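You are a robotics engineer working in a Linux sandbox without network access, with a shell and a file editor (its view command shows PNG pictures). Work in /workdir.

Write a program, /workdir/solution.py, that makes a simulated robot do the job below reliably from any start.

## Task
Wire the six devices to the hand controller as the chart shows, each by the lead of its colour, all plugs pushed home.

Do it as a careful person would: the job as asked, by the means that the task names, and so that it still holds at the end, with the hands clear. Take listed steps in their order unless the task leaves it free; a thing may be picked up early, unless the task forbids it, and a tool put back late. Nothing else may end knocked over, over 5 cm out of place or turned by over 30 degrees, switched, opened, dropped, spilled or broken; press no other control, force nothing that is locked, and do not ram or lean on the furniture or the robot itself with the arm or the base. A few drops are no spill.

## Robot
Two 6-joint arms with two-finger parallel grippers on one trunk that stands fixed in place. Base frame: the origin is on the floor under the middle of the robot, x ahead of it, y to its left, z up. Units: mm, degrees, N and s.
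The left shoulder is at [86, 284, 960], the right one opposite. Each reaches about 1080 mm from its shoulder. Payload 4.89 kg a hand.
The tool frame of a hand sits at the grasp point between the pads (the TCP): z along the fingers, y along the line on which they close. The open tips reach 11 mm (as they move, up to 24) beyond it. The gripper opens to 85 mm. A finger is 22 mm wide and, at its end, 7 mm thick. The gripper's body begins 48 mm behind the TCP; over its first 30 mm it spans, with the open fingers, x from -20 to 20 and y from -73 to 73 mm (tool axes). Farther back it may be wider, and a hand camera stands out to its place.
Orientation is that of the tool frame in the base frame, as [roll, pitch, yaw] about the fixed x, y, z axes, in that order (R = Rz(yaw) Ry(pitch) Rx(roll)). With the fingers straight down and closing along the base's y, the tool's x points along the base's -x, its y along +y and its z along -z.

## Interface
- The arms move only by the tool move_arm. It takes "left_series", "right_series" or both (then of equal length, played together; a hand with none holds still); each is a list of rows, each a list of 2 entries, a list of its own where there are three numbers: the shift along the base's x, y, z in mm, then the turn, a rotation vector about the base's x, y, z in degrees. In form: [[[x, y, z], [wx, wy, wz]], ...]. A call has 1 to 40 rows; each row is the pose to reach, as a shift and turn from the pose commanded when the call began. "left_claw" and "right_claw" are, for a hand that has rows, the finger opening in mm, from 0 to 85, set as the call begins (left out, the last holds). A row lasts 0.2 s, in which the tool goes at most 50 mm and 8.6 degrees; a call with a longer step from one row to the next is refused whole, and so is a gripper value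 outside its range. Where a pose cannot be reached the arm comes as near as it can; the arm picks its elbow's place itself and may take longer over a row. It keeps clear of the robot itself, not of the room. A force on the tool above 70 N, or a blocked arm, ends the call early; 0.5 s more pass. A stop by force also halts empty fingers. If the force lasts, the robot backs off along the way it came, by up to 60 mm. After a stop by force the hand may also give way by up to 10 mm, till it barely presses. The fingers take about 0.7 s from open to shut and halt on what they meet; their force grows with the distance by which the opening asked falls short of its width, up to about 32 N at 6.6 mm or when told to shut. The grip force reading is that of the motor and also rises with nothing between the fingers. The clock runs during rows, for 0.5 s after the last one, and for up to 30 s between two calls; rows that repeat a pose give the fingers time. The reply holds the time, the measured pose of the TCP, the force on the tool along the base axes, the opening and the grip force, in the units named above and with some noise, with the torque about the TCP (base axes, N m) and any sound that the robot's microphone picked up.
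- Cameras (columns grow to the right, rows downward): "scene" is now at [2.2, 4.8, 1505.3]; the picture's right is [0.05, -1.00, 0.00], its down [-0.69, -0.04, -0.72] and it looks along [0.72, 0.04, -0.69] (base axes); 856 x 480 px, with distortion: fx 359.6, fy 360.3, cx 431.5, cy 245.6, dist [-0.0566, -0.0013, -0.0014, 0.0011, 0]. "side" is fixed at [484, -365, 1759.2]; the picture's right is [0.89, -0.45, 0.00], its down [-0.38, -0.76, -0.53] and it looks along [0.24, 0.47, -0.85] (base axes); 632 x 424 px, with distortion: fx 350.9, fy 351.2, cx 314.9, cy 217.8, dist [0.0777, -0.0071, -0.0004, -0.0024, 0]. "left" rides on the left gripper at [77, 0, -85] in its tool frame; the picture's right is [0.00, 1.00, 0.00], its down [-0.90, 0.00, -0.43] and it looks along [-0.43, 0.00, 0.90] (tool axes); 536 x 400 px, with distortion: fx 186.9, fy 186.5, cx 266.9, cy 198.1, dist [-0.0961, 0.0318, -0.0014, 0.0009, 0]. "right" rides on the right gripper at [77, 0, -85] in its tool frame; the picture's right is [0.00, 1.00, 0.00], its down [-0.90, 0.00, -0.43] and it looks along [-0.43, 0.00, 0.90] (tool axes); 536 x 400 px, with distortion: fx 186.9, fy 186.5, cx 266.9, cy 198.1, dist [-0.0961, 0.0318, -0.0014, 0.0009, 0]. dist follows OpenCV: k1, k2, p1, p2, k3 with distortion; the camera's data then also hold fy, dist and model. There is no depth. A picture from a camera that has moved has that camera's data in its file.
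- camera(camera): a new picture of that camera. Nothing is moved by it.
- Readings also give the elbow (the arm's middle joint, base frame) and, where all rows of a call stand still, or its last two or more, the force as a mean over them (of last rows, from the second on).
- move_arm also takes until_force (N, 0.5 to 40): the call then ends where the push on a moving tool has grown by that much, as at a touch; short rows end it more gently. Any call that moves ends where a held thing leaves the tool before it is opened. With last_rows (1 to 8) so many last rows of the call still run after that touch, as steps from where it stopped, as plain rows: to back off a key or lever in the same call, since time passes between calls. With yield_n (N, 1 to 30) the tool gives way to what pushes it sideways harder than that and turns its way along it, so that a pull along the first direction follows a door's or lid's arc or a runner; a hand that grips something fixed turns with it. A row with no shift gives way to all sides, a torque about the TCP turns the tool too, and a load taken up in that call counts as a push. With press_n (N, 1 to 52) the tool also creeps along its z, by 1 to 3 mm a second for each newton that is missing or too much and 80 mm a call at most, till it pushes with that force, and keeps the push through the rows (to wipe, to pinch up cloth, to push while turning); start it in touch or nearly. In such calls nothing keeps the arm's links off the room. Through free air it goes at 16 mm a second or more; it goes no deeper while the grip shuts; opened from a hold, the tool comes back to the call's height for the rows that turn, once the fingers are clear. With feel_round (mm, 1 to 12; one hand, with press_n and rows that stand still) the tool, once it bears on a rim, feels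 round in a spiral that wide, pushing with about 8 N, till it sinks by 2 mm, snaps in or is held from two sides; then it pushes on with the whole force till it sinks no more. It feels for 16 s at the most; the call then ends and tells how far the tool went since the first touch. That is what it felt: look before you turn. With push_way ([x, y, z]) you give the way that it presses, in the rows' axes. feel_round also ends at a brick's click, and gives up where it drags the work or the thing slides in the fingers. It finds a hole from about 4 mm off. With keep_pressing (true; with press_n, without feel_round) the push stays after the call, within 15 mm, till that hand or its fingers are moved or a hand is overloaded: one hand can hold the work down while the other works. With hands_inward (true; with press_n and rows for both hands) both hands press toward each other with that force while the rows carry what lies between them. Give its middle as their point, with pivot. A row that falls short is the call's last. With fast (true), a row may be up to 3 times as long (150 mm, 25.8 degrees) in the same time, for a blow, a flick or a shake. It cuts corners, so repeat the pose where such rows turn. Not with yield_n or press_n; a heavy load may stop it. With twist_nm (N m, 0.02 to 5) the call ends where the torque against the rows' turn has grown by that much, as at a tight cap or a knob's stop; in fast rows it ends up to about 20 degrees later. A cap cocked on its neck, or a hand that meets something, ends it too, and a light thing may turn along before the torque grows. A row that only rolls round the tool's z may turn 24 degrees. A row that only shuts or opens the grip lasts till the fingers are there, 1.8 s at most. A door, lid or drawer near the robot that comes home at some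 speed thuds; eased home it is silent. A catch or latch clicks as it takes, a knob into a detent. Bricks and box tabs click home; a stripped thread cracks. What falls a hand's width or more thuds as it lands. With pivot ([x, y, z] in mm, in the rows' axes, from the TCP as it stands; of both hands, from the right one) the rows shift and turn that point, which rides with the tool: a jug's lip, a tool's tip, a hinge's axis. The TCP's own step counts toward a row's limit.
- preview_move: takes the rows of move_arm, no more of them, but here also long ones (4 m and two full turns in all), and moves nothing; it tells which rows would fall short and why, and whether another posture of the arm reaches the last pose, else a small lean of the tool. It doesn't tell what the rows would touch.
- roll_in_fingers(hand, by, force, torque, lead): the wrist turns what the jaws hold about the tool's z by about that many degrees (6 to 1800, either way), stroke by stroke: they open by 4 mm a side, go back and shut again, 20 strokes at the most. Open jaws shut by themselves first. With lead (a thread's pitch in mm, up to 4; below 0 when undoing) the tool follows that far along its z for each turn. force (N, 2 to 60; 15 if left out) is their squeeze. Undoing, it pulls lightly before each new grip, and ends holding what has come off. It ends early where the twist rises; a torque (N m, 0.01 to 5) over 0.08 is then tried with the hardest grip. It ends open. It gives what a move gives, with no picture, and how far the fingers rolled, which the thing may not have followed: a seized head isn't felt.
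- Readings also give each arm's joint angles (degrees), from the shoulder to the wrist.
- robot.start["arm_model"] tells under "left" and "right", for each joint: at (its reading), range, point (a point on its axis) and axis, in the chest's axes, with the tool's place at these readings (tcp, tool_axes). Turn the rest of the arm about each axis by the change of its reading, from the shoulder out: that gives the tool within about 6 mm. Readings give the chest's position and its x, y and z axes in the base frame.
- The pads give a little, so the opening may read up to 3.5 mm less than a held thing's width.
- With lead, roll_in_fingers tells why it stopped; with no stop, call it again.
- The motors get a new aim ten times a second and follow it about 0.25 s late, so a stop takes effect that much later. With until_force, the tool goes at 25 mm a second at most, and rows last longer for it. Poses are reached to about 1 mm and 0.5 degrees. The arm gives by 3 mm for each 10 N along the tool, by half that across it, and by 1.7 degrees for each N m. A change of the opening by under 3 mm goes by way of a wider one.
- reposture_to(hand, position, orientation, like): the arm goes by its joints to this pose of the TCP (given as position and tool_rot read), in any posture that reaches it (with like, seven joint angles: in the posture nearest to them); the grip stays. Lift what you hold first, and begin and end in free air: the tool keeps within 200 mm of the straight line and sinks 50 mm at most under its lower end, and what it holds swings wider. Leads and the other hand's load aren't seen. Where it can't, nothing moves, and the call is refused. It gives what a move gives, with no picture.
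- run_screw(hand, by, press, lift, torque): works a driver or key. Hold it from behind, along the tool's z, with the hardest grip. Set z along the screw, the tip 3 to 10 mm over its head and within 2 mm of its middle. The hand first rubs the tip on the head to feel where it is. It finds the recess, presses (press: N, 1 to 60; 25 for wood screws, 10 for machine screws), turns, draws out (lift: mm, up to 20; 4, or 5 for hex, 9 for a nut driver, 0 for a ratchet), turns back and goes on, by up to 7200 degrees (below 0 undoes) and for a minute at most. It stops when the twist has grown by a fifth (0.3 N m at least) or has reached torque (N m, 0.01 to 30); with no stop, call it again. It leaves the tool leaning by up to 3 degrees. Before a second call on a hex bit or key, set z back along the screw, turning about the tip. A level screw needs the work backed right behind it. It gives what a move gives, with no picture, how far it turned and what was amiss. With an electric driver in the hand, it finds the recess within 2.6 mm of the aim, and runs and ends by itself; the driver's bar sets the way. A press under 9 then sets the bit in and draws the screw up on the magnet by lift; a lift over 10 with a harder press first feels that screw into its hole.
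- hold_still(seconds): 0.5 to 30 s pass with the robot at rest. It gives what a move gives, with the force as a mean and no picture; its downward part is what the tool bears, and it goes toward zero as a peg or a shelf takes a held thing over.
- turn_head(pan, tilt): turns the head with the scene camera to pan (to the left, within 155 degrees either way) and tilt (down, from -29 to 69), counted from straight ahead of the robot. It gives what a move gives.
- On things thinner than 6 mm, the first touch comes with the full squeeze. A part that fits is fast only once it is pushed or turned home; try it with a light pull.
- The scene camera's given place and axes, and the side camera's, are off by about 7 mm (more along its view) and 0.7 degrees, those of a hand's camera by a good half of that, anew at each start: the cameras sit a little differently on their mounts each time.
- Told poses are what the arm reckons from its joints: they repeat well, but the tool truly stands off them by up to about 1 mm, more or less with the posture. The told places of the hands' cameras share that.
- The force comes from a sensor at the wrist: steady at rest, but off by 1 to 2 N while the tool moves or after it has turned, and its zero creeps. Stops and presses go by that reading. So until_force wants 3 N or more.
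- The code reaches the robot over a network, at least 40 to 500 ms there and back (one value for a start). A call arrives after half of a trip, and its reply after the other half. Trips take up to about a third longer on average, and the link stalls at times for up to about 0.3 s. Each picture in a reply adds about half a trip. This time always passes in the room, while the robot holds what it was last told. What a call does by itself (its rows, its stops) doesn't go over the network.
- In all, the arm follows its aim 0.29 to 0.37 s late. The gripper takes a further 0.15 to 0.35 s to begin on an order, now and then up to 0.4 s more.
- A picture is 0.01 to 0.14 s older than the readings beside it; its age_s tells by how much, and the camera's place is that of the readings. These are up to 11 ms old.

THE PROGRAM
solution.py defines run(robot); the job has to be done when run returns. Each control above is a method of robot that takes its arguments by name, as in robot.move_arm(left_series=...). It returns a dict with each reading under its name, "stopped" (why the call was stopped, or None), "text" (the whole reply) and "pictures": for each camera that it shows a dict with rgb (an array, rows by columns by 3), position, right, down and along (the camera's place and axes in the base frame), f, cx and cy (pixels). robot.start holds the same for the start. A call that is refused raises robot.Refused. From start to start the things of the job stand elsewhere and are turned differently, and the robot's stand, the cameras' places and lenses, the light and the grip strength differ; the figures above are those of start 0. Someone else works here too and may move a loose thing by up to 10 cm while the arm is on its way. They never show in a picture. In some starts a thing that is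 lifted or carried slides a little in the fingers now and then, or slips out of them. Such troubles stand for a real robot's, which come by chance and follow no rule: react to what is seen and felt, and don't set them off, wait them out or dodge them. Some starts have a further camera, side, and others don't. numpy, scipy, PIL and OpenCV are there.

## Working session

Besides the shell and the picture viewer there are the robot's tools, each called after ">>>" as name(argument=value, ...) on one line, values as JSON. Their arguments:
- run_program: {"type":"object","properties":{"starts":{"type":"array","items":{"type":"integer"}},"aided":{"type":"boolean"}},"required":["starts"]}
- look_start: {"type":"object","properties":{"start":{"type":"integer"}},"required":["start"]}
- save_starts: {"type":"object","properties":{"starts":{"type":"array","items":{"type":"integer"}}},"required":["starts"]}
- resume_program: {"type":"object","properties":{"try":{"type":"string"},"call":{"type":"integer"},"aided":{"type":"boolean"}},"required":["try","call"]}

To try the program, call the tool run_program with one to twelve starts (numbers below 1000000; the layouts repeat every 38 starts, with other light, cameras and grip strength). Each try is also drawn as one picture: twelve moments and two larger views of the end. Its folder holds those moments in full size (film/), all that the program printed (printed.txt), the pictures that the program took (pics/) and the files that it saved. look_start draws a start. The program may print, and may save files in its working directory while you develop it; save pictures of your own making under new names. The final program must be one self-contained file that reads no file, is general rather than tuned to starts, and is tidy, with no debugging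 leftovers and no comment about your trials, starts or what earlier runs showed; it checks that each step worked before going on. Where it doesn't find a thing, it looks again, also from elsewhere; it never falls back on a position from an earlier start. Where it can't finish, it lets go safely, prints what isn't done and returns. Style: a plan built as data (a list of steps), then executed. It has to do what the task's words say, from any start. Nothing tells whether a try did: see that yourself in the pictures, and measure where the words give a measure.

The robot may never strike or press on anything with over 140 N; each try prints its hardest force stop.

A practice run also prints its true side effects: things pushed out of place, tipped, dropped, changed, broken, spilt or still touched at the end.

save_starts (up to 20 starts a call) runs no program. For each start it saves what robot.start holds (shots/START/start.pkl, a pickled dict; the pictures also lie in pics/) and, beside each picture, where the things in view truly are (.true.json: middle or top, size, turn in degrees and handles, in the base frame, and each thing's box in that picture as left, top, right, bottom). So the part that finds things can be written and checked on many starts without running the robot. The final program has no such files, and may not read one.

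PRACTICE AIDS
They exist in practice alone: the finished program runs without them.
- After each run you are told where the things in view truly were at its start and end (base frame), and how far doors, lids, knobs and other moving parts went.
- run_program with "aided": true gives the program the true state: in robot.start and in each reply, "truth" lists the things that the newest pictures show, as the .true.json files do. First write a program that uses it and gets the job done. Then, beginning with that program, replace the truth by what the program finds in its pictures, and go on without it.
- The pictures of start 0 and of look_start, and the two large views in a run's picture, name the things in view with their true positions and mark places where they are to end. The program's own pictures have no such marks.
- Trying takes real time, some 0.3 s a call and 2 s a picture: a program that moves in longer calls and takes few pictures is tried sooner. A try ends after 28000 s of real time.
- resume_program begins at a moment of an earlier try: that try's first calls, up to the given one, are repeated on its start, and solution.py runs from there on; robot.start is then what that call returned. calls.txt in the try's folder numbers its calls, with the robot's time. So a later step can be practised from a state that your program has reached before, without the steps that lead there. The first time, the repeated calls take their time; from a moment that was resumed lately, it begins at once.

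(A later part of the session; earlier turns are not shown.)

```bash
cd /workdir && ls && ls src tmp runs | head -150 && wc -l src/*.py && cat build.sh
```

```text
build.sh
log.txt
old
pics
runs
shots
solution.py
src
start0
tmp
runs:
003_start0
004_start0
005_start0
006_start0
006_start14
006_start16
006_start19
006_start2
006_start28
006_start34
006_start8
007_start1
007_start19
008_start1
009_start1
010_start0
010_start1
010_start2
010_start28
010_start34
010_start8
011_start34
012_start0
012_start1
012_start2
012_start28
012_start34
012_start8

src:
a_model.py
b_view.py
c_sight.py
d_arm.py
e_grip.py
f_job.py
y_dev.py
z_exp.py

tmp:
a.png
b.png
ba.py
ba0.pkl
cl.py
cl2.py
cross.py
cross2.py
dat.py
edge.py
ev.py
explore_head.py
frames.pkl
geo.py
land.py
lay.py
m0.png
m12.png
m18.png
m24.png
m30.png
m36.png
m6.png
mont.py
pl.py
pp.py
reach.py
reach2.py
rect.py
rigs.pkl
rigstat.py
sc.py
  122 src/a_model.py
  139 src/b_view.py
  233 src/c_sight.py
  182 src/d_arm.py
  131 src/e_grip.py
  364 src/f_job.py
   81 src/y_dev.py
   24 src/z_exp.py
 1276 total
#!/bin/bash
cd /workdir
cat src/a_model.py src/b_view.py src/c_sight.py src/d_arm.py src/e_grip.py src/f_job.py > solution.py
[ "$1" = final ] || cat src/y_dev.py $1 >> solution.py
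python -c "import solution" && wc -l solution.py; rm -f log.txt
```

```bash
cd /workdir && cat src/a_model.py src/b_view.py
```

```text
"""Wire six devices to the hand controller, each by the lead of its colour.

Lengths are in mm, angles in degrees, forces in N. All planning is done in the rig's frame:
origin on the table under the middle of the controller's front, x into the sockets, y to the
left, z up.
"""
import functools
import itertools
import re
from dataclasses import dataclass, replace

import cv2
import numpy as np
from scipy.optimize import least_squares, minimize
from scipy.spatial.transform import Rotation

# ---------------------------------------------------------------- the job and its parts

# The wiring chart: lead colour -> (controller port, device).
CHART = {
    "yellow": ("LIGHT", "RING LIGHT"),
    "blue": ("FORCE", "FORCE SENSOR"),
    "white": ("PALM", "PALM CAMERA"),
    "black": ("WRIST", "WRIST CAMERA"),
    "green": ("TOUCH", "TOUCH READER"),
    "red": ("POWER", "POWER SUPPLY"),
}

# Middles of the labelled sockets' mouths.
SOCKETS = {name: np.array(place, float) for name, place in {
    "FORCE": (0, 115, 32), "WRIST": (0, 69, 32), "LIGHT": (0, 23, 32),
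    "POWER": (0, -23, 32), "PALM": (0, -69, 32), "TOUCH": (0, -115, 32),
    "RING LIGHT": (64, 190, 85), "FORCE SENSOR": (64, 114, 85), "PALM CAMERA": (64, 38, 85),
    "WRIST CAMERA": (64, -38, 85), "TOUCH READER": (64, -114, 85), "POWER SUPPLY": (64, -190, 85),
}.items()}
COLOUR_OF = {socket: colour for colour, pair in CHART.items() for socket in pair}


@dataclass(frozen=True)
class Shape:
    """A plug's body (width, height), its metal tip's length and the hole that it goes into."""
    width: float
    height: float
    tip: float
    hole: tuple


SHAPES = {
    "yellow": Shape(12, 12, 14, (4.3, 4.3)), "green": Shape(12, 12, 14, (4.3, 4.3)),
    "white": Shape(17, 11, 9, (13, 5.5)), "black": Shape(17, 11, 9, (13, 5.5)),
    "blue": Shape(16, 14, 13, (13, 9)), "red": Shape(13, 13, 11, (6.3, 6.3)),
}
BODY, RELIEF = 30.0, 10.0       # lengths of a plug's body and of the sleeve behind it
CABLE = 350.0                   # usable length of cable between two plugs
TABLE_HEIGHT = 740.0            # nominal; refined from the sockets' heights
TABLE = ((-195, 300), (-640, 640), (-20, 40))

# The rig as boxes (x range, y range, z range).
BOARD = ((-4, 182), (-231, 231), (0, 12))
CONTROLLER = ((0, 57), (-143, 143), (12, 56))
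STEP = ((58, 182), (-231, 231), (0, 61))
DEVICES = ((64, 150), (-224, 224), (61, 130))
DEVICE_TOPS = ((72, 140), (-60, 218), (130, 148))
RIG = (BOARD, CONTROLLER, STEP, DEVICES, DEVICE_TOPS)
SEATED_PLUGS = (((-40, 0), (-123, 123), (25, 39)), ((24, 64), (-197, 197), (78, 92)))

X, Y, Z = np.eye(3)
SIDE = {"left": 1, "right": -1}


class Setback(Exception):
    """A step did not go as planned; the message says how."""


def turn(yaw=0.0, pitch=0.0):
    """Rotation that lifts the x axis by pitch and then swings it by yaw."""
    a, b = np.radians([yaw, pitch])
    ca, sa, cb, sb = np.cos(a), np.sin(a), np.cos(b), np.sin(b)
    return np.array([[ca * cb, -sa, -ca * sb], [sa * cb, ca, -sa * sb], [sb, 0, cb]])


def wrap(angle):
    return (angle + 180.0) % 360.0 - 180.0


def distance(a, b):
    """The distance between two places as seen from above."""
    return float(np.linalg.norm(np.subtract(a[:2], b[:2])))


def corners(box):
    return np.array(list(itertools.product(*box)), float)


def box_distance(points, box):
    low, high = np.array(box, float).T
    return np.linalg.norm(np.maximum(np.maximum(low - points, points - high), 0), axis=-1)


def rig_distance(points):
    return np.min([box_distance(points, box) for box in RIG], axis=0)


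@dataclass(frozen=True)
class Frame:
    """Where the rig's frame stands in the robot's base frame."""
    origin: np.ndarray
    yaw: float

    @property
    def axes(self):
        return turn(self.yaw)

    def to_base(self, points):
        return np.asarray(points, float) @ self.axes.T + self.origin

    def from_base(self, points):
        return (np.asarray(points, float) - self.origin) @ self.axes

    def shifted(self, x, y, yaw, z=0.0):
        return Frame(self.origin + (x, y, z), self.yaw + yaw)


# ---------------------------------------------------------------- pictures

class View:
    """A picture with its camera placed in the rig's frame.

    mount is the camera's error on its mount: a shift and a rotation vector in its own axes.
    """

    def __init__(self, picture, frame, mount=(0,) * 6):
        self.picture = picture
        self.rgb = np.asarray(picture["rgb"])
        axes = np.array([picture["right"], picture["down"], picture["along"]], float).T
        self.eye = frame.from_base(np.asarray(picture["position"]) + axes @ mount[:3])
        self.axes = frame.axes.T @ axes @ Rotation.from_rotvec(mount[3:], degrees=True).as_matrix()
        self.focal = np.array([picture["f"], picture.get("fy", picture["f"])], float)
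        self.centre = np.array([picture["cx"], picture["cy"]], float)
        self.dist = np.array(picture.get("dist", (0,) * 5), float)

    def project(self, points):
        local = (np.asarray(points, float) - self.eye) @ self.axes
        depth = np.maximum(local[..., 2], 1e-3)
        x, y = np.clip(local[..., 0] / depth, -2.2, 2.2), np.clip(local[..., 1] / depth, -2.2, 2.2)
        k1, k2, p1, p2, k3 = self.dist
        r = x * x + y * y
        gain = 1 + r * (k1 + r * (k2 + r * k3))
        bent = np.stack([x * gain + 2 * p1 * x * y + p2 * (r + 2 * x * x),
                         y * gain + p1 * (r + 2 * y * y) + 2 * p2 * x * y], axis=-1)
        return bent * self.focal + self.centre

    def sample(self, image, points):
        """The image's values at a grid of points in space; zero outside the picture."""
        pixels = self.project(points).astype(np.float32)
        return cv2.remap(image, pixels[..., 0], pixels[..., 1], cv2.INTER_LINEAR)

    def outline(self, points):
        """Mask (0 to 1) of the convex body with these corners."""
        mask = np.zeros(self.rgb.shape[:2], np.uint8)
        hull = cv2.convexHull(np.round(self.project(points) * 16).astype(np.int32))
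        cv2.fillConvexPoly(mask, hull, 255, cv2.LINE_AA, 4)
        return mask.astype(np.float32) / 255


def grid(xs, ys, zs):
    """Points of a plane: one of the three coordinates is a single number."""
    return np.squeeze(np.stack(np.meshgrid(xs, ys, zs, indexing="ij"), axis=-1)).astype(float)


def ramp(values, low, high):
    return np.clip((values - low) / (high - low), 0, 1).astype(np.float32)


def search(cost, start, steps, rounds=300):
    """Downhill search for the least cost from start, with first steps of these sizes."""
    start = np.asarray(start, float)
    options = dict(initial_simplex=np.vstack([start, start + np.diag(steps)]),
                   xatol=0.03, fatol=1e-3, maxfev=rounds)
    return minimize(cost, start, method="Nelder-Mead", options=options)


# ---------------------------------------------------------------- finding the rig

def blueness(view, table):
    """How surely each pixel is the controller's blue, given points that show bare table."""
    rgb = view.rgb.astype(np.float32) + 3
    seen = view.sample(rgb, table).reshape(-1, 3)
    relative = np.log(rgb / np.median(seen[seen.min(axis=1) > 0], axis=0))
    return ramp(relative[..., 2] - relative[..., 0], 0.15, 0.40)


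def fit_controller(picture, frame, blue, free=1.0):
    """Shift the frame until the controller's outline covers the blue; also the share covered."""
    def cost(shift):
        return -(View(picture, frame.shifted(*shift)).outline(corners(CONTROLLER)) * (blue - 0.4) * free).sum()

    frame = frame.shifted(*search(cost, (0, 0, 0), (12, 12, 2)).x)
    mask = View(picture, frame).outline(corners(CONTROLLER)) * free
    return frame, (mask * blue).sum() / max(mask.sum(), 1)


def spot_rig(picture):
    """The rig's rough frame from a wide picture of the table, or None."""
    table = Frame(np.array([0, 0, TABLE_HEIGHT]), 0.0)
    view = View(picture, table)
    blue = blueness(view, grid(np.arange(650, 1000, 10), np.arange(-400, 400, 10), 0))
    plane = grid(np.arange(550, 1150, 4), np.arange(-550, 550, 4), 40)
    flat = view.sample(blue, plane)
    score = cv2.boxFilter(flat, -1, (70, 20)) - cv2.boxFilter(flat, -1, (100, 40))
    x, y, _ = plane[np.unravel_index(score.argmax(), score.shape)]
    frame, covered = fit_controller(picture, table.shifted(x - 30, y, 0), blue)
    return frame if covered > 0.6 else None


def find_hole(view, socket, reach):
    """Where a socket's hole shows on its face within reach of its place, or None."""
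    step = 0.25
    width, height = SHAPES[COLOUR_OF[socket]].hole
    half = np.array([width, height]) / 2 + 3
    ys, zs = (np.arange(-h, h + step / 2, step) for h in half)
    if width == height:
        inside = np.hypot(ys[:, None], zs) <= width / 2
    else:
        inside = (abs(ys[:, None]) <= width / 2) & (abs(zs) <= height / 2)
    pixel = np.linalg.norm(view.eye - SOCKETS[socket]) / view.focal[0]
    pattern = cv2.GaussianBlur(1 - inside.astype(np.float32), (0, 0), 0.6 * pixel / step)
    ys, zs = (np.arange(-h - reach, h + reach + step / 2, step) for h in half)
    face = view.sample(view.rgb.astype(np.float32).mean(axis=2), SOCKETS[socket] + grid(0, ys, zs))
    match = cv2.matchTemplate(face, pattern, cv2.TM_CCOEFF_NORMED)
    i, j = np.unravel_index(match.argmax(), match.shape)
    if match[i, j] < 0.85 or not (0 < i < match.shape[0] - 1 and 0 < j < match.shape[1] - 1):
        return None
    return SOCKETS[socket] + (0, ys[i] + half[0], zs[j] + half[1])


def adjust(pictures, frame, mount, reach):
    """Fit the rig's frame and a hand camera's mount to the holes that its pictures show."""
    sightings = []
    for picture in pictures:
        view = View(picture, frame, mount)
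        holes = {name: find_hole(view, name, reach) for name in SOCKETS}
        names = [name for name in holes if holes[name] is not None]
        if names:
            sightings.append((picture, np.array([SOCKETS[name] for name in names]),
                              view.project([holes[name] for name in names])))
    count = sum(len(places) for _, places, _ in sightings)
    if count < 3 * len(pictures):
        raise Setback("too few sockets are seen")

    def misfit(v):
        errors = [(View(picture, frame.shifted(*v[:4]), v[4:]).project(places) - pixels).ravel()
                  for picture, places, pixels in sightings]
        height = frame.origin[2] + v[3] - TABLE_HEIGHT
        return np.concatenate(errors + [v[4:7] / 12, v[7:] / 1.5, [height / 3]])

    fit = least_squares(misfit, np.r_[np.zeros(4), mount], loss="soft_l1", f_scale=0.4)
    if np.median(abs(fit.fun)) > 1.5:
        raise Setback("the sockets are not where the rig's shape puts them")
    return frame.shifted(*fit.x[:4]), fit.x[4:]
```

```bash
cd /workdir && cat src/c_sight.py
```

```text
# ---------------------------------------------------------------- finding the leads

# Colours of the leads, as multiples of the table's colour.
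TINTS = {"yellow": (1.37, 1.16, 0.38), "green": (0.46, 0.92, 0.55),
         "blue": (0.43, 0.79, 1.41), "red": (1.14, 0.43, 0.40)}

CELL = 3.0
MAP_X, MAP_Y = np.arange(-200, 310, CELL), np.arange(-660, 660, CELL)
MAP = grid(MAP_X, MAP_Y, 0)


def on_map(layer, points):
    """A map layer's values under these points."""
    points = np.asarray(points, float)
    i = np.clip(np.round((points[..., 0] - MAP_X[0]) / CELL), 0, len(MAP_X) - 1).astype(int)
    j = np.clip(np.round((points[..., 1] - MAP_Y[0]) / CELL), 0, len(MAP_Y) - 1).astype(int)
    return layer[i, j]


def finger_end(opening):
    """How far the fingertips reach beyond the TCP at this opening."""
    return np.sqrt(57.0 ** 2 - (opening / 2 - 5) ** 2) - 32.8


def gripper_parts(opening, margin=0.0):
    """The gripper as convex pieces, each a set of corners in the tool's frame."""
    inner, end, m = opening / 2, finger_end(opening), margin
    parts = [corners(((-20 - m, 20 + m), (-40, 40), (-85, -48 + m))),
             corners(((-38, 38), (-38, 38), (-142, -72)))]
    for side in (1, -1):
        flip = np.array([1, side, 1])
        tip = corners(((-11 - m, 11 + m), (inner - m, inner + 7.5 + m), (end - 4, end + m)))
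        root = corners(((-14 - m, 14 + m), (inner - m, inner + 15 + m), (end - 38, end - 36)))
        joint = corners(((-20 - m, 20 + m), (inner + 1 - m, inner + 29 + m), (end - 56, end - 42)))
        knuckle = corners(((-20 - m, 20 + m), (8, 73 + m), (-75, -55)))
        parts += [np.vstack(pair) * flip for pair in ((tip, root), (root, joint), (joint, knuckle))]
    return parts


def unhidden(view, hand, opening):
    """Mask of the part of a hand camera's picture that its own gripper leaves free."""
    return 1 - np.max([view.outline(part @ hand.axes.T + hand.tcp) for part in gripper_parts(opening, 1.5)], axis=0)


@dataclass(frozen=True)
class Plug:
    """A plug: the middle of its body and the way its tip points."""
    colour: str
    centre: np.ndarray
    yaw: float
    score: float = 0.0

    @property
    def shape(self):
        return SHAPES[self.colour]

    def along(self, distance):
        return self.centre + distance * turn(self.yaw)[:, 0]

    @property
    def tail(self):
        return self.along(-BODY / 2 - RELIEF)

    def parts(self):
        """Corners of the convex pieces that show the lead's colour."""
        w, h = self.shape.width / 2, self.shape.height / 2
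        if self.colour == "white":      # only its lit top stands out from the table
            body = corners(((-BODY / 2, BODY / 2), (-w, w), (h - 1.5, h)))
        else:
            body = corners(((-BODY / 2, BODY / 2), (-w, w), (-h + 0.5, h - 0.5)))
        ring = np.array([(0, 1, 0), (0, 0, 1), (0, -1, 0), (0, 0, -1)])
        sleeve = np.vstack([3.8 * ring - X * BODY / 2, 2.2 * ring - X * (BODY / 2 + RELIEF + 4)])
        return [part @ turn(self.yaw).T + self.centre for part in (body, sleeve)]


def distinct(plugs):
    """The plugs, best first, without those that are poorer readings of a better one."""
    kept = []
    for plug in sorted(plugs, key=lambda plug: -plug.score):
        if all(distance(plug.along(a), other.along(b)) > 9 for other in kept for a in (-8, 8) for b in (-16, -4, 8)):
            kept.append(plug)
    return kept


class Sight:
    """A hand camera's picture, sorted into the leads' colours."""

    def __init__(self, view, hand, opening):
        self.view = view
        self.free = unhidden(view, hand, opening)
        grown = np.array([(-3, 3)] * 3)
        self.free *= 1 - np.max([view.outline(self.edges(box + grown)) for box in RIG + SEATED_PLUGS], axis=0)
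        rgb = cv2.GaussianBlur(view.rgb.astype(np.float32), (0, 0), 0.5) + 2
        table = grid(np.arange(-180, 300, 4), np.arange(-600, 600, 4), 0)
        shown = (view.sample(self.free, table) > 0.99) & self.ahead(table)
        sample = view.sample(rgb, table)[shown] if shown.sum() > 100 else rgb[self.free > 0.99]
        rgb /= np.median(sample, axis=0)
        grey = rgb.mean(axis=2)
        chroma = rgb / grey[..., None] - 1
        strength = np.linalg.norm(chroma, axis=2)
        light = grey / self.lighting(grey, self.free * (strength < 0.12))
        self.colours = {"white": ramp(light, 1.06, 1.2) * ramp(strength, 0.16, 0.1),
                        "black": ramp(light, 0.62, 0.4) * ramp(strength, 0.36, 0.22)}
        for colour, tint in TINTS.items():
            own = np.array(tint, np.float32) / np.mean(tint) - 1
            share = chroma @ own / (own @ own)
            agreement = share * np.linalg.norm(own) / (strength + 1e-6)
            self.colours[colour] = ramp(share, 0.2, 0.65) * ramp(agreement, 0.84, 0.93) * ramp(light, 0.12, 0.2)
        self.colours = {colour: image * self.free for colour, image in self.colours.items()}

    @staticmethod
    def edges(box):
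        """A box's corners and points along its edges, which the lens bends."""
        return grid(box[0], np.linspace(*box[1], 9), box[2]).reshape(-1, 3)

    @staticmethod
    def lighting(grey, bare):
        """The brightness that the bare table would have at each pixel."""
        size = grey.shape[::-1]
        small, bare = (cv2.resize(a.astype(np.float32), None, fx=0.25, fy=0.25, interpolation=cv2.INTER_AREA)
                       for a in (grey, bare))
        bare = (bare > 0.9).astype(np.float32)
        level = np.ones_like(small)
        for spread, tolerance in ((16, 0.5), (8, 0.25), (4, 0.12)):
            weight = bare * (abs(np.log(small / level)) < tolerance)
            level = ((cv2.GaussianBlur(small * weight, (0, 0), spread) + 0.02 * level)
                     / (cv2.GaussianBlur(weight, (0, 0), spread) + 0.02))
        return cv2.resize(level, size)

    def ahead(self, points):
        offsets = points - self.view.eye
        return offsets @ self.view.axes[:, 2] > 0.45 * np.linalg.norm(offsets, axis=-1)

    def shows(self, points):
        return bool(self.view.sample(self.free, [points]).min() > 0.9)

    def room(self, colours):
        """For each cell of the map, how far it is to a lead of these colours or to a part not seen."""
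        points = MAP + Z * 3
        clear = (self.view.sample(self.free, points) > 0.99) & self.ahead(points)
        for colour in colours:
            clear &= self.view.sample(cv2.dilate(self.colours[colour], np.ones((2, 2))), points) < 0.5
        return cv2.distanceTransform(clear.astype(np.uint8), cv2.DIST_L2, 3) * CELL

    def crowding(self, centre, yaw, width, colours):
        """The share of the fingers' room on both sides of a thing that leads of these colours take."""
        across = np.arange(3, 16) + width / 2
        beside = grid(np.arange(-14, 12), np.r_[-across, across], 0) @ turn(yaw).T + (*centre[:2], 3)
        return float(np.mean(np.any([self.view.sample(self.colours[colour], beside) > 0.7 for colour in colours], axis=0)))

    def cable(self, plug):
        """Places along the cable behind a plug, each with the cable's heading there."""
        place, yaw = np.r_[plug.tail[:2], 3.5], plug.yaw
        swings = np.arange(-30, 31, 3)
        for _ in range(20):
            fan = [[place - step * turn(yaw + swing)[:, 0] for step in (6, 9, 12, 15)] for swing in swings]
            support = self.view.sample(self.colours[plug.colour], fan).mean(axis=1)
            if support.max() < 0.35:
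                return
            yaw += np.average(swings, weights=np.maximum(support - 0.7 * support.max(), 0))
            place = place - 6 * turn(yaw)[:, 0]
            yield place, yaw

    def plugs(self, colour, around=None, radius=25.0):
        """The plugs of this colour that lie on the table, best first."""
        level = SHAPES[colour].height / 2
        points = MAP + Z * (level + 2)
        usable = self.ahead(points) & (np.linalg.norm(points - self.view.eye, axis=-1) < 480)
        if around is not None:
            usable &= np.linalg.norm(points[..., :2] - around[:2], axis=-1) < radius
        flat = self.view.sample(self.colours[colour], points) * usable
        blobs = cv2.GaussianBlur(flat, (0, 0), 1.5) * (cv2.blur(flat, (17, 17)) < 0.5)
        peaks = np.argwhere((blobs > 0.45) & (blobs >= cv2.dilate(blobs, np.ones((5, 5)))))
        found = []
        for i, j in sorted(peaks, key=lambda peak: -blobs[tuple(peak)])[:10]:
            centre = np.r_[points[i, j, :2], level]
            patch = Patch(self, colour, centre)
            guess = min((Plug(colour, centre, yaw) for yaw in range(-180, 180, 15)), key=patch.cost)
            found += [patch.fit(guess), patch.fit(replace(guess, yaw=guess.yaw + 180))]
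        return distinct(plug for plug in found if plug.score > 0.55 and self.shows([plug.tail, plug.along(10)]))


class Patch:
    """The part of a sight round one place, against which a plug's pose is judged."""

    def __init__(self, sight, colour, centre):
        self.view = sight.view
        pixels = self.view.project(centre + corners(((-36, 36), (-36, 36), (-8, 8))))
        size = np.array(sight.free.shape[::-1])
        (left, top), (right, bottom) = (np.clip(edge, 0, size).astype(int)
                                        for edge in (pixels.min(axis=0) - 2, pixels.max(axis=0) + 3))
        window = np.s_[top:bottom, left:right]
        self.colour, self.free = sight.colours[colour][window].ravel(), sight.free[window].ravel()
        self.pixels = np.mgrid[window][::-1].reshape(2, -1).T.astype(np.float32)
        self.scale = self.view.focal[0] / np.linalg.norm(centre - self.view.eye)

    def outside(self, plug):
        """For each of the plug's pieces, how many pixels outside its outline each pixel lies."""
        distances = []
        for part in plug.parts():
            hull = cv2.convexHull(self.view.project(part).astype(np.float32))[:, 0]
            edges = np.roll(hull, -1, axis=0) - hull
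            normals = edges[:, ::-1] * np.float32([1, -1]) / (np.linalg.norm(edges, axis=1, keepdims=True) + 1e-6)
            distances.append((normals @ self.pixels.T - np.sum(normals * hull, axis=1)[:, None]).max(axis=0))
        return distances

    def cost(self, plug):
        """Least where the plug's outline covers its colour and follows that colour's edges."""
        gap = np.minimum(*self.outside(plug))
        rim = np.clip(gap / 0.8, -1, 1) * ramp(abs(gap), 1 + 2.5 * self.scale, 1)
        weights = ramp(gap, 0.8, -0.8) - 2 * rim
        return float(weights @ (self.free * (0.5 - self.colour))) / self.scale ** 2

    def score(self, plug):
        """Near 1 where the body and sleeve show the colour and their surroundings don't."""
        body, sleeve = self.outside(plug)
        gap = np.minimum(body, sleeve) / self.scale

        def mean(region, default):
            weight = region * self.free
            return float(weight @ self.colour / weight.sum()) if weight.sum() > 0.6 * max(region.sum(), 3) else default

        return (0.75 * mean(body < 0, 0) + 0.25 * mean((sleeve < 0) & (body > 0), 0.3)
                - mean((gap > 2) & (gap < 6), 0.1))

    def fit(self, guess):
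        """Refine a plug's place and heading."""
        def plug_at(v):
            return replace(guess, centre=guess.centre + (v[0], v[1], 0), yaw=wrap(guess.yaw + v[2]))

        plug = plug_at(search(lambda v: self.cost(plug_at(v)), (0, 0, 0), (3, 3, 10), 120).x)
        return replace(plug, score=self.score(plug))
```

```bash
cd /workdir && cat src/d_arm.py src/e_grip.py
```

```text
# ---------------------------------------------------------------- the arms

FINGER_REACH = 23.5             # from the TCP to the tips of nearly shut fingers
FINGERS_DOWN = np.diag([-1.0, 1.0, -1.0])
CAMERA_BODY = ((38, 100), (-22, 22), (-115, -70))
HIGH = 175.0                    # fingertips at this height pass over the rig


@dataclass(frozen=True)
class Pose:
    """A hand's pose: the point between its fingertips, its heading and its forward lean."""
    tip: np.ndarray
    yaw: float = 0.0
    lean: float = 0.0

    @property
    def axes(self):
        return turn(self.yaw, self.lean) @ FINGERS_DOWN

    @property
    def tcp(self):
        return self.tip - FINGER_REACH * self.axes[:, 2]

    def moved(self, shift):
        return replace(self, tip=self.tip + shift)

    def at_height(self, z):
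        return self.moved(Z * (z - self.tip[2]))

    def toward(self, other, share):
        return Pose(self.tip + share * (other.tip - self.tip), self.yaw + share * (other.yaw - self.yaw),
                    self.lean + share * (other.lean - self.lean))

    def rig_gap(self, opening):
        """The least distance between the hand and the rig."""
        return rig_distance(hand_points(round(opening)) @ self.axes.T + self.tcp).min()


def pose(x, y, z, yaw=0.0, lean=0.0):
    return Pose(np.array([x, y, z], float), yaw, lean)


@functools.lru_cache
def hand_points(opening):
    """Points all over the gripper and its camera, in the tool's frame."""
    return np.vstack([np.linspace(a, b, 5) for part in gripper_parts(opening) + [corners(CAMERA_BODY)]
                      for a, b in itertools.combinations(part, 2)])


class Link:
    """The robot's controls, with a record of the plugs' sounds: a snap going home, a pop coming out."""

    def __init__(self, robot):
        self.robot, self.sounds = robot, []

    def call(self, control, **arguments):
        try:
            reply = getattr(self.robot, control)(**arguments)
        except self.robot.Refused as refusal:
            raise Setback(f"{control} was refused: {refusal}") from refusal
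        for line in re.findall(r"^heard.*", reply["text"], re.MULTILINE):
            self.sounds += re.findall(r"snap|pop", line)
        return reply

    def picture(self, camera):
        return self.call("camera", camera=camera)["pictures"][camera]


class Arm:
    """One arm, moved through poses in the rig's frame."""

    def __init__(self, link, name):
        self.link, self.name, self.side = link, name, SIDE[name]
        self.frame = Frame(Z * TABLE_HEIGHT, 0.0)
        self.mount = np.zeros(6)
        self.reply = link.robot.start
        self.shoulder = np.add(self.reply["arm_model"][name]["point"][0], self.reply["chest position"])
        self.commanded = self.measured()

    def measured(self):
        """The TCP's place and the tool's axes in the base frame."""
        rot = Rotation.from_euler("xyz", self.reply[self.name + "_tool_rot"], degrees=True)
        return np.array(self.reply[self.name + "_position"], float), rot.as_matrix()

    def as_pose(self, place, axes):
        axes = self.frame.axes.T @ axes
        yaw = np.degrees(np.arctan2(-axes[0, 1], axes[1, 1]))
        lean = np.degrees(np.arctan2(-axes[2, 0], -axes[2, 2]))
        return Pose(self.frame.from_base(place) + FINGER_REACH * axes[:, 2], yaw, lean)

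    @property
    def aim(self):
        return self.as_pose(*self.commanded)

    @property
    def pose(self):
        return self.as_pose(*self.measured())

    @property
    def force(self):
        return self.frame.axes.T @ self.reply[self.name + "_contact_force"]

    @property
    def opening(self):
        return self.reply[self.name + "_gripper_width"]

    @property
    def holding(self):
        return self.reply[self.name + "_finger_force"] > 10 and self.opening > 2

    def spare_reach(self, target):
        """How much farther the arm could stretch at this pose (negative: out of reach)."""
        axes = self.frame.axes @ target.axes
        wrist = self.frame.to_base(target.tcp) - 242 * axes[:, 2] - self.shoulder
        swing = np.arctan2(wrist[1], wrist[0]) + self.side * np.arcsin(min(134 / np.hypot(*wrist[:2]), 1))
        ahead, across = turn(np.degrees(swing)).T[:2]
        link = np.cross(axes[:, 2], across)
        end = wrist - 100 * link / np.linalg.norm(link)
        return 817 - np.hypot(end @ ahead, end[2])

    def can_take(self, target, opening, margin=0.0):
        """Whether the arm reaches this pose, with the hand clear of the rig."""
        return (abs(target.yaw) <= 125 - margin and self.spare_reach(target) > 12 + margin
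                and target.rig_gap(opening) > 2 + margin)

    def nearest(self, target):
        """The pose, drawn toward the shoulder as far as needed to reach it."""
        inward = (self.frame.from_base(self.shoulder) - target.tip) * (1, 1, 0)
        while self.spare_reach(target) < 8:
            target = target.moved(4 * inward / np.linalg.norm(inward))
        return target

    def go(self, *targets, claw=None, step=40.0, settle=1, **options):
        """Move through the targets in straight lines; returns why it was stopped, if it was."""
        path, last = [], self.aim
        for target in targets:
            swing = abs(target.yaw - last.yaw) + abs(target.lean - last.lean)
            count = int(max(np.linalg.norm(target.tip - last.tip) / step, swing / 7.0)) + 1
            path += [self.nearest(last.toward(target, k / count)) for k in range(1, count + 1)]
            last = target
        path += [self.nearest(last)] * settle
        if claw is not None:
            options[self.name + "_claw"] = float(claw)
        for first in range(0, len(path), 24):
            place, axes = self.commanded
            aims = [(self.frame.to_base(p.tcp), self.frame.axes @ p.axes) for p in path[first:first + 24]]
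            rows = [[(p - place).tolist(), Rotation.from_matrix(r @ axes.T).as_rotvec(degrees=True).tolist()]
                    for p, r in aims]
            self.reply = self.link.call("move_arm", **{self.name + "_series": rows}, **options)
            if self.reply["stopped"]:
                self.commanded = self.measured()
                return self.reply["stopped"]
            self.commanded = aims[-1]
            if np.linalg.norm(self.measured()[0] - self.commanded[0]) > 15:
                self.commanded = self.measured()
                return "it fell short of its aim"
        return None

    def move(self, *targets, **options):
        """Like go, for moves through free air."""
        stopped = self.go(*targets, **options)
        if stopped:
            raise Setback(f"the {self.name} hand was stopped: {stopped}")

    def travel(self, target, claw=None):
        """Take the empty hand up, over everything and down to the target."""
        here = self.aim
        if here.tip[2] < HIGH - 1:
            self.move(here.at_height(HIGH), settle=0)
        self.move(target.at_height(max(target.tip[2], HIGH)), target, claw=claw, settle=2)

    def park(self):
        place = self.frame.from_base((520, 390 * self.side, 1110))
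        self.travel(Pose(place, -self.frame.yaw), claw=85)

    def picture(self):
        return self.link.picture(self.name)

    def look(self):
        return Sight(View(self.picture(), self.frame, self.mount), self.pose, self.opening)


# ---------------------------------------------------------------- handling a plug

LANE, CARRY = -70.0, 110.0      # plugs are carried along this x, at this height
HANG = 450.0                    # from this height a lead hangs free
LANDING_X = -85.0               # a hanging lead is laid out along this line,
SPAN = 275.0                    # its plugs this far apart
HOVER = 65.0                    # fingertip height for the close look at a plug
SNAG = 7.0                      # a pull that means a cable is caught; a seated plug stands more


def seated_plug(socket):
    return Plug(COLOUR_OF[socket], SOCKETS[socket] - X * BODY / 2, 0.0)


@dataclass(frozen=True)
class Grip:
    """How a hand holds a plug: by its sides, leaning from its tail or, reversed, from its tip."""
    arm: Arm
    lean: float
    reverse: bool = False
    clearance: float = 1.5      # of the fingertips over the plug's underside

    def pose_for(self, plug):
        rise = self.clearance + 11 * abs(np.sin(np.radians(self.lean))) - plug.shape.height / 2
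        tip = plug.centre + turn(plug.yaw) @ (-1, 0, rise)
        return Pose(tip, wrap(plug.yaw + 180 * self.reverse), self.lean)

    def suits(self, plug, margin=0.0):
        return self.arm.can_take(self.pose_for(plug), plug.shape.width + 14, margin)

    def examine(self, plug):
        """The plug's exact pose from a close picture, and that picture."""
        self.arm.travel(self.pose_for(plug).at_height(HOVER), claw=plug.shape.width + 14)
        sight = self.arm.look()
        fits = [Patch(sight, plug.colour, plug.centre).fit(plug), *sight.plugs(plug.colour, around=plug.centre)]
        fits = [fit for fit in distinct(fits) if fit.score > 0.5]
        if not fits:
            raise Setback(f"the {plug.colour} plug is not where it was seen")
        return min(fits, key=lambda fit: distance(fit.centre, plug.centre)), sight

    def close_on(self, plug):
        """Come down on the plug from over it and shut the fingers."""
        arm, hold = self.arm, self.pose_for(plug)
        arm.move(hold.at_height(arm.aim.tip[2]), hold.moved(Z * 25), step=25, settle=0)
        if arm.go(hold, step=4, settle=2, until_force=7) and arm.pose.tip[2] > hold.tip[2] + 1.5:
            raise Setback(f"something is in the way of the fingers at the {plug.colour} plug")
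        arm.go(claw=0, settle=4)
        if abs(arm.opening - plug.shape.width + 0.3) > 1.2:
            raise Setback(f"the grip on the {plug.colour} plug reads {arm.opening:.1f} mm")

    def take_along(self, plug, *targets, **options):
        """Move through free air with the plug, and make sure that it is still held."""
        self.arm.move(*targets, **options)
        if self.arm.opening < plug.shape.width - 2.5:
            raise Setback(f"the {plug.colour} plug slipped out")

    def carry(self, plug):
        """Lift the held plug and take it round the rig's front to over this pose."""
        here, there = self.arm.aim, self.pose_for(plug)
        if here.tip[2] < CARRY - 5:
            inward = Y * np.clip(there.tip[1] - here.tip[1], -25, 25) * (here.tip[0] < LANE + 30)
            self.take_along(plug, here.moved(Z * 15), here.moved(inward).at_height(CARRY), step=10,
                            settle=0, until_force=SNAG)
        route = []
        if here.tip[0] > LANE + 30:
            route.append(replace(here.toward(there, 0.4), tip=np.array([LANE, here.tip[1], CARRY])))
        if there.tip[0] > LANE:
            route.append(replace(there, tip=np.array([LANE, there.tip[1], CARRY])))
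        self.take_along(plug, *route, there.at_height(CARRY), step=25)

    def hoist(self, goal, side):
        """Lift the whole lead clear, then lay it out from this side toward the held plug's goal."""
        here = self.arm.aim

        def over(spread, height):
            place = np.array([LANDING_X, goal.centre[1] + side * (SPAN - spread), height])
            return self.pose_for(replace(goal, centre=place, yaw=-90.0 * side))

        top = replace(here, tip=np.array([min(here.tip[0], 60), here.tip[1], HANG]))
        front = replace(top.toward(over(0, HANG), 0.5), tip=np.array([LANE, here.tip[1], HANG]))
        self.take_along(goal, here.moved(Z * 60), top, step=20, settle=0, until_force=SNAG)
        self.take_along(goal, front, over(30, HANG), step=20, settle=3)
        self.take_along(goal, over(30, 370), over(100, 290), over(190, 180), step=15)

    def lay(self, plug):
        hold = self.pose_for(plug)
        self.carry(plug)
        self.arm.move(hold.moved(Z * 20), step=25, settle=0)
        self.arm.go(hold.moved(Z * 0.5), step=4, until_force=6)
        self.release()

    def release(self):
        arm = self.arm
        arm.go(claw=arm.opening + 13, settle=3)
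        arm.go(arm.aim.moved(-30 * arm.aim.axes[:, 2]), step=15, settle=0)

    def insert(self, socket):
        """Take the held plug to the socket, push it home and let go."""
        arm, plug = self.arm, seated_plug(socket)
        home = self.pose_for(plug)
        gap = X * (plug.shape.tip + 7)
        self.carry(replace(plug, centre=plug.centre - gap - X * 4))
        self.take_along(plug, home.moved(-gap - X * 4), step=15)
        self.take_along(plug, home.moved(-gap), step=4, settle=2)
        before = len(arm.link.sounds)
        arm.go(home.moved(X * 12), step=2, until_force=17)
        if "snap" not in arm.link.sounds[before:]:
            arm.go(settle=2, press_n=18, feel_round=5, push_way=(arm.frame.axes @ X).tolist())
        if "snap" not in arm.link.sounds[before:] or not self.is_fast():
            self.draw_out(socket)
            raise Setback(f"the plug did not go home in {socket}")
        self.release()

    def is_fast(self):
        """Whether the held plug stands a light pull; it is pushed home again afterwards."""
        arm, before = self.arm, len(self.arm.link.sounds)
        arm.go(settle=3)
        rest, place = arm.force[0], arm.aim
        arm.go(place.moved(-X * 2.5), settle=3)
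        fast = arm.force[0] - rest > 1.5 and "pop" not in arm.link.sounds[before:]
        arm.go(place.moved(X * 8), step=2, until_force=12)
        return fast

    def draw_out(self, socket):
        """Pull the held plug straight out of the socket and clear of the rig."""
        arm, before = self.arm, len(self.arm.link.sounds)
        out = self.pose_for(seated_plug(socket)).moved(-X * 30)
        arm.go(arm.aim.moved(-X * 18), out, step=3)
        del arm.link.sounds[before:]
```

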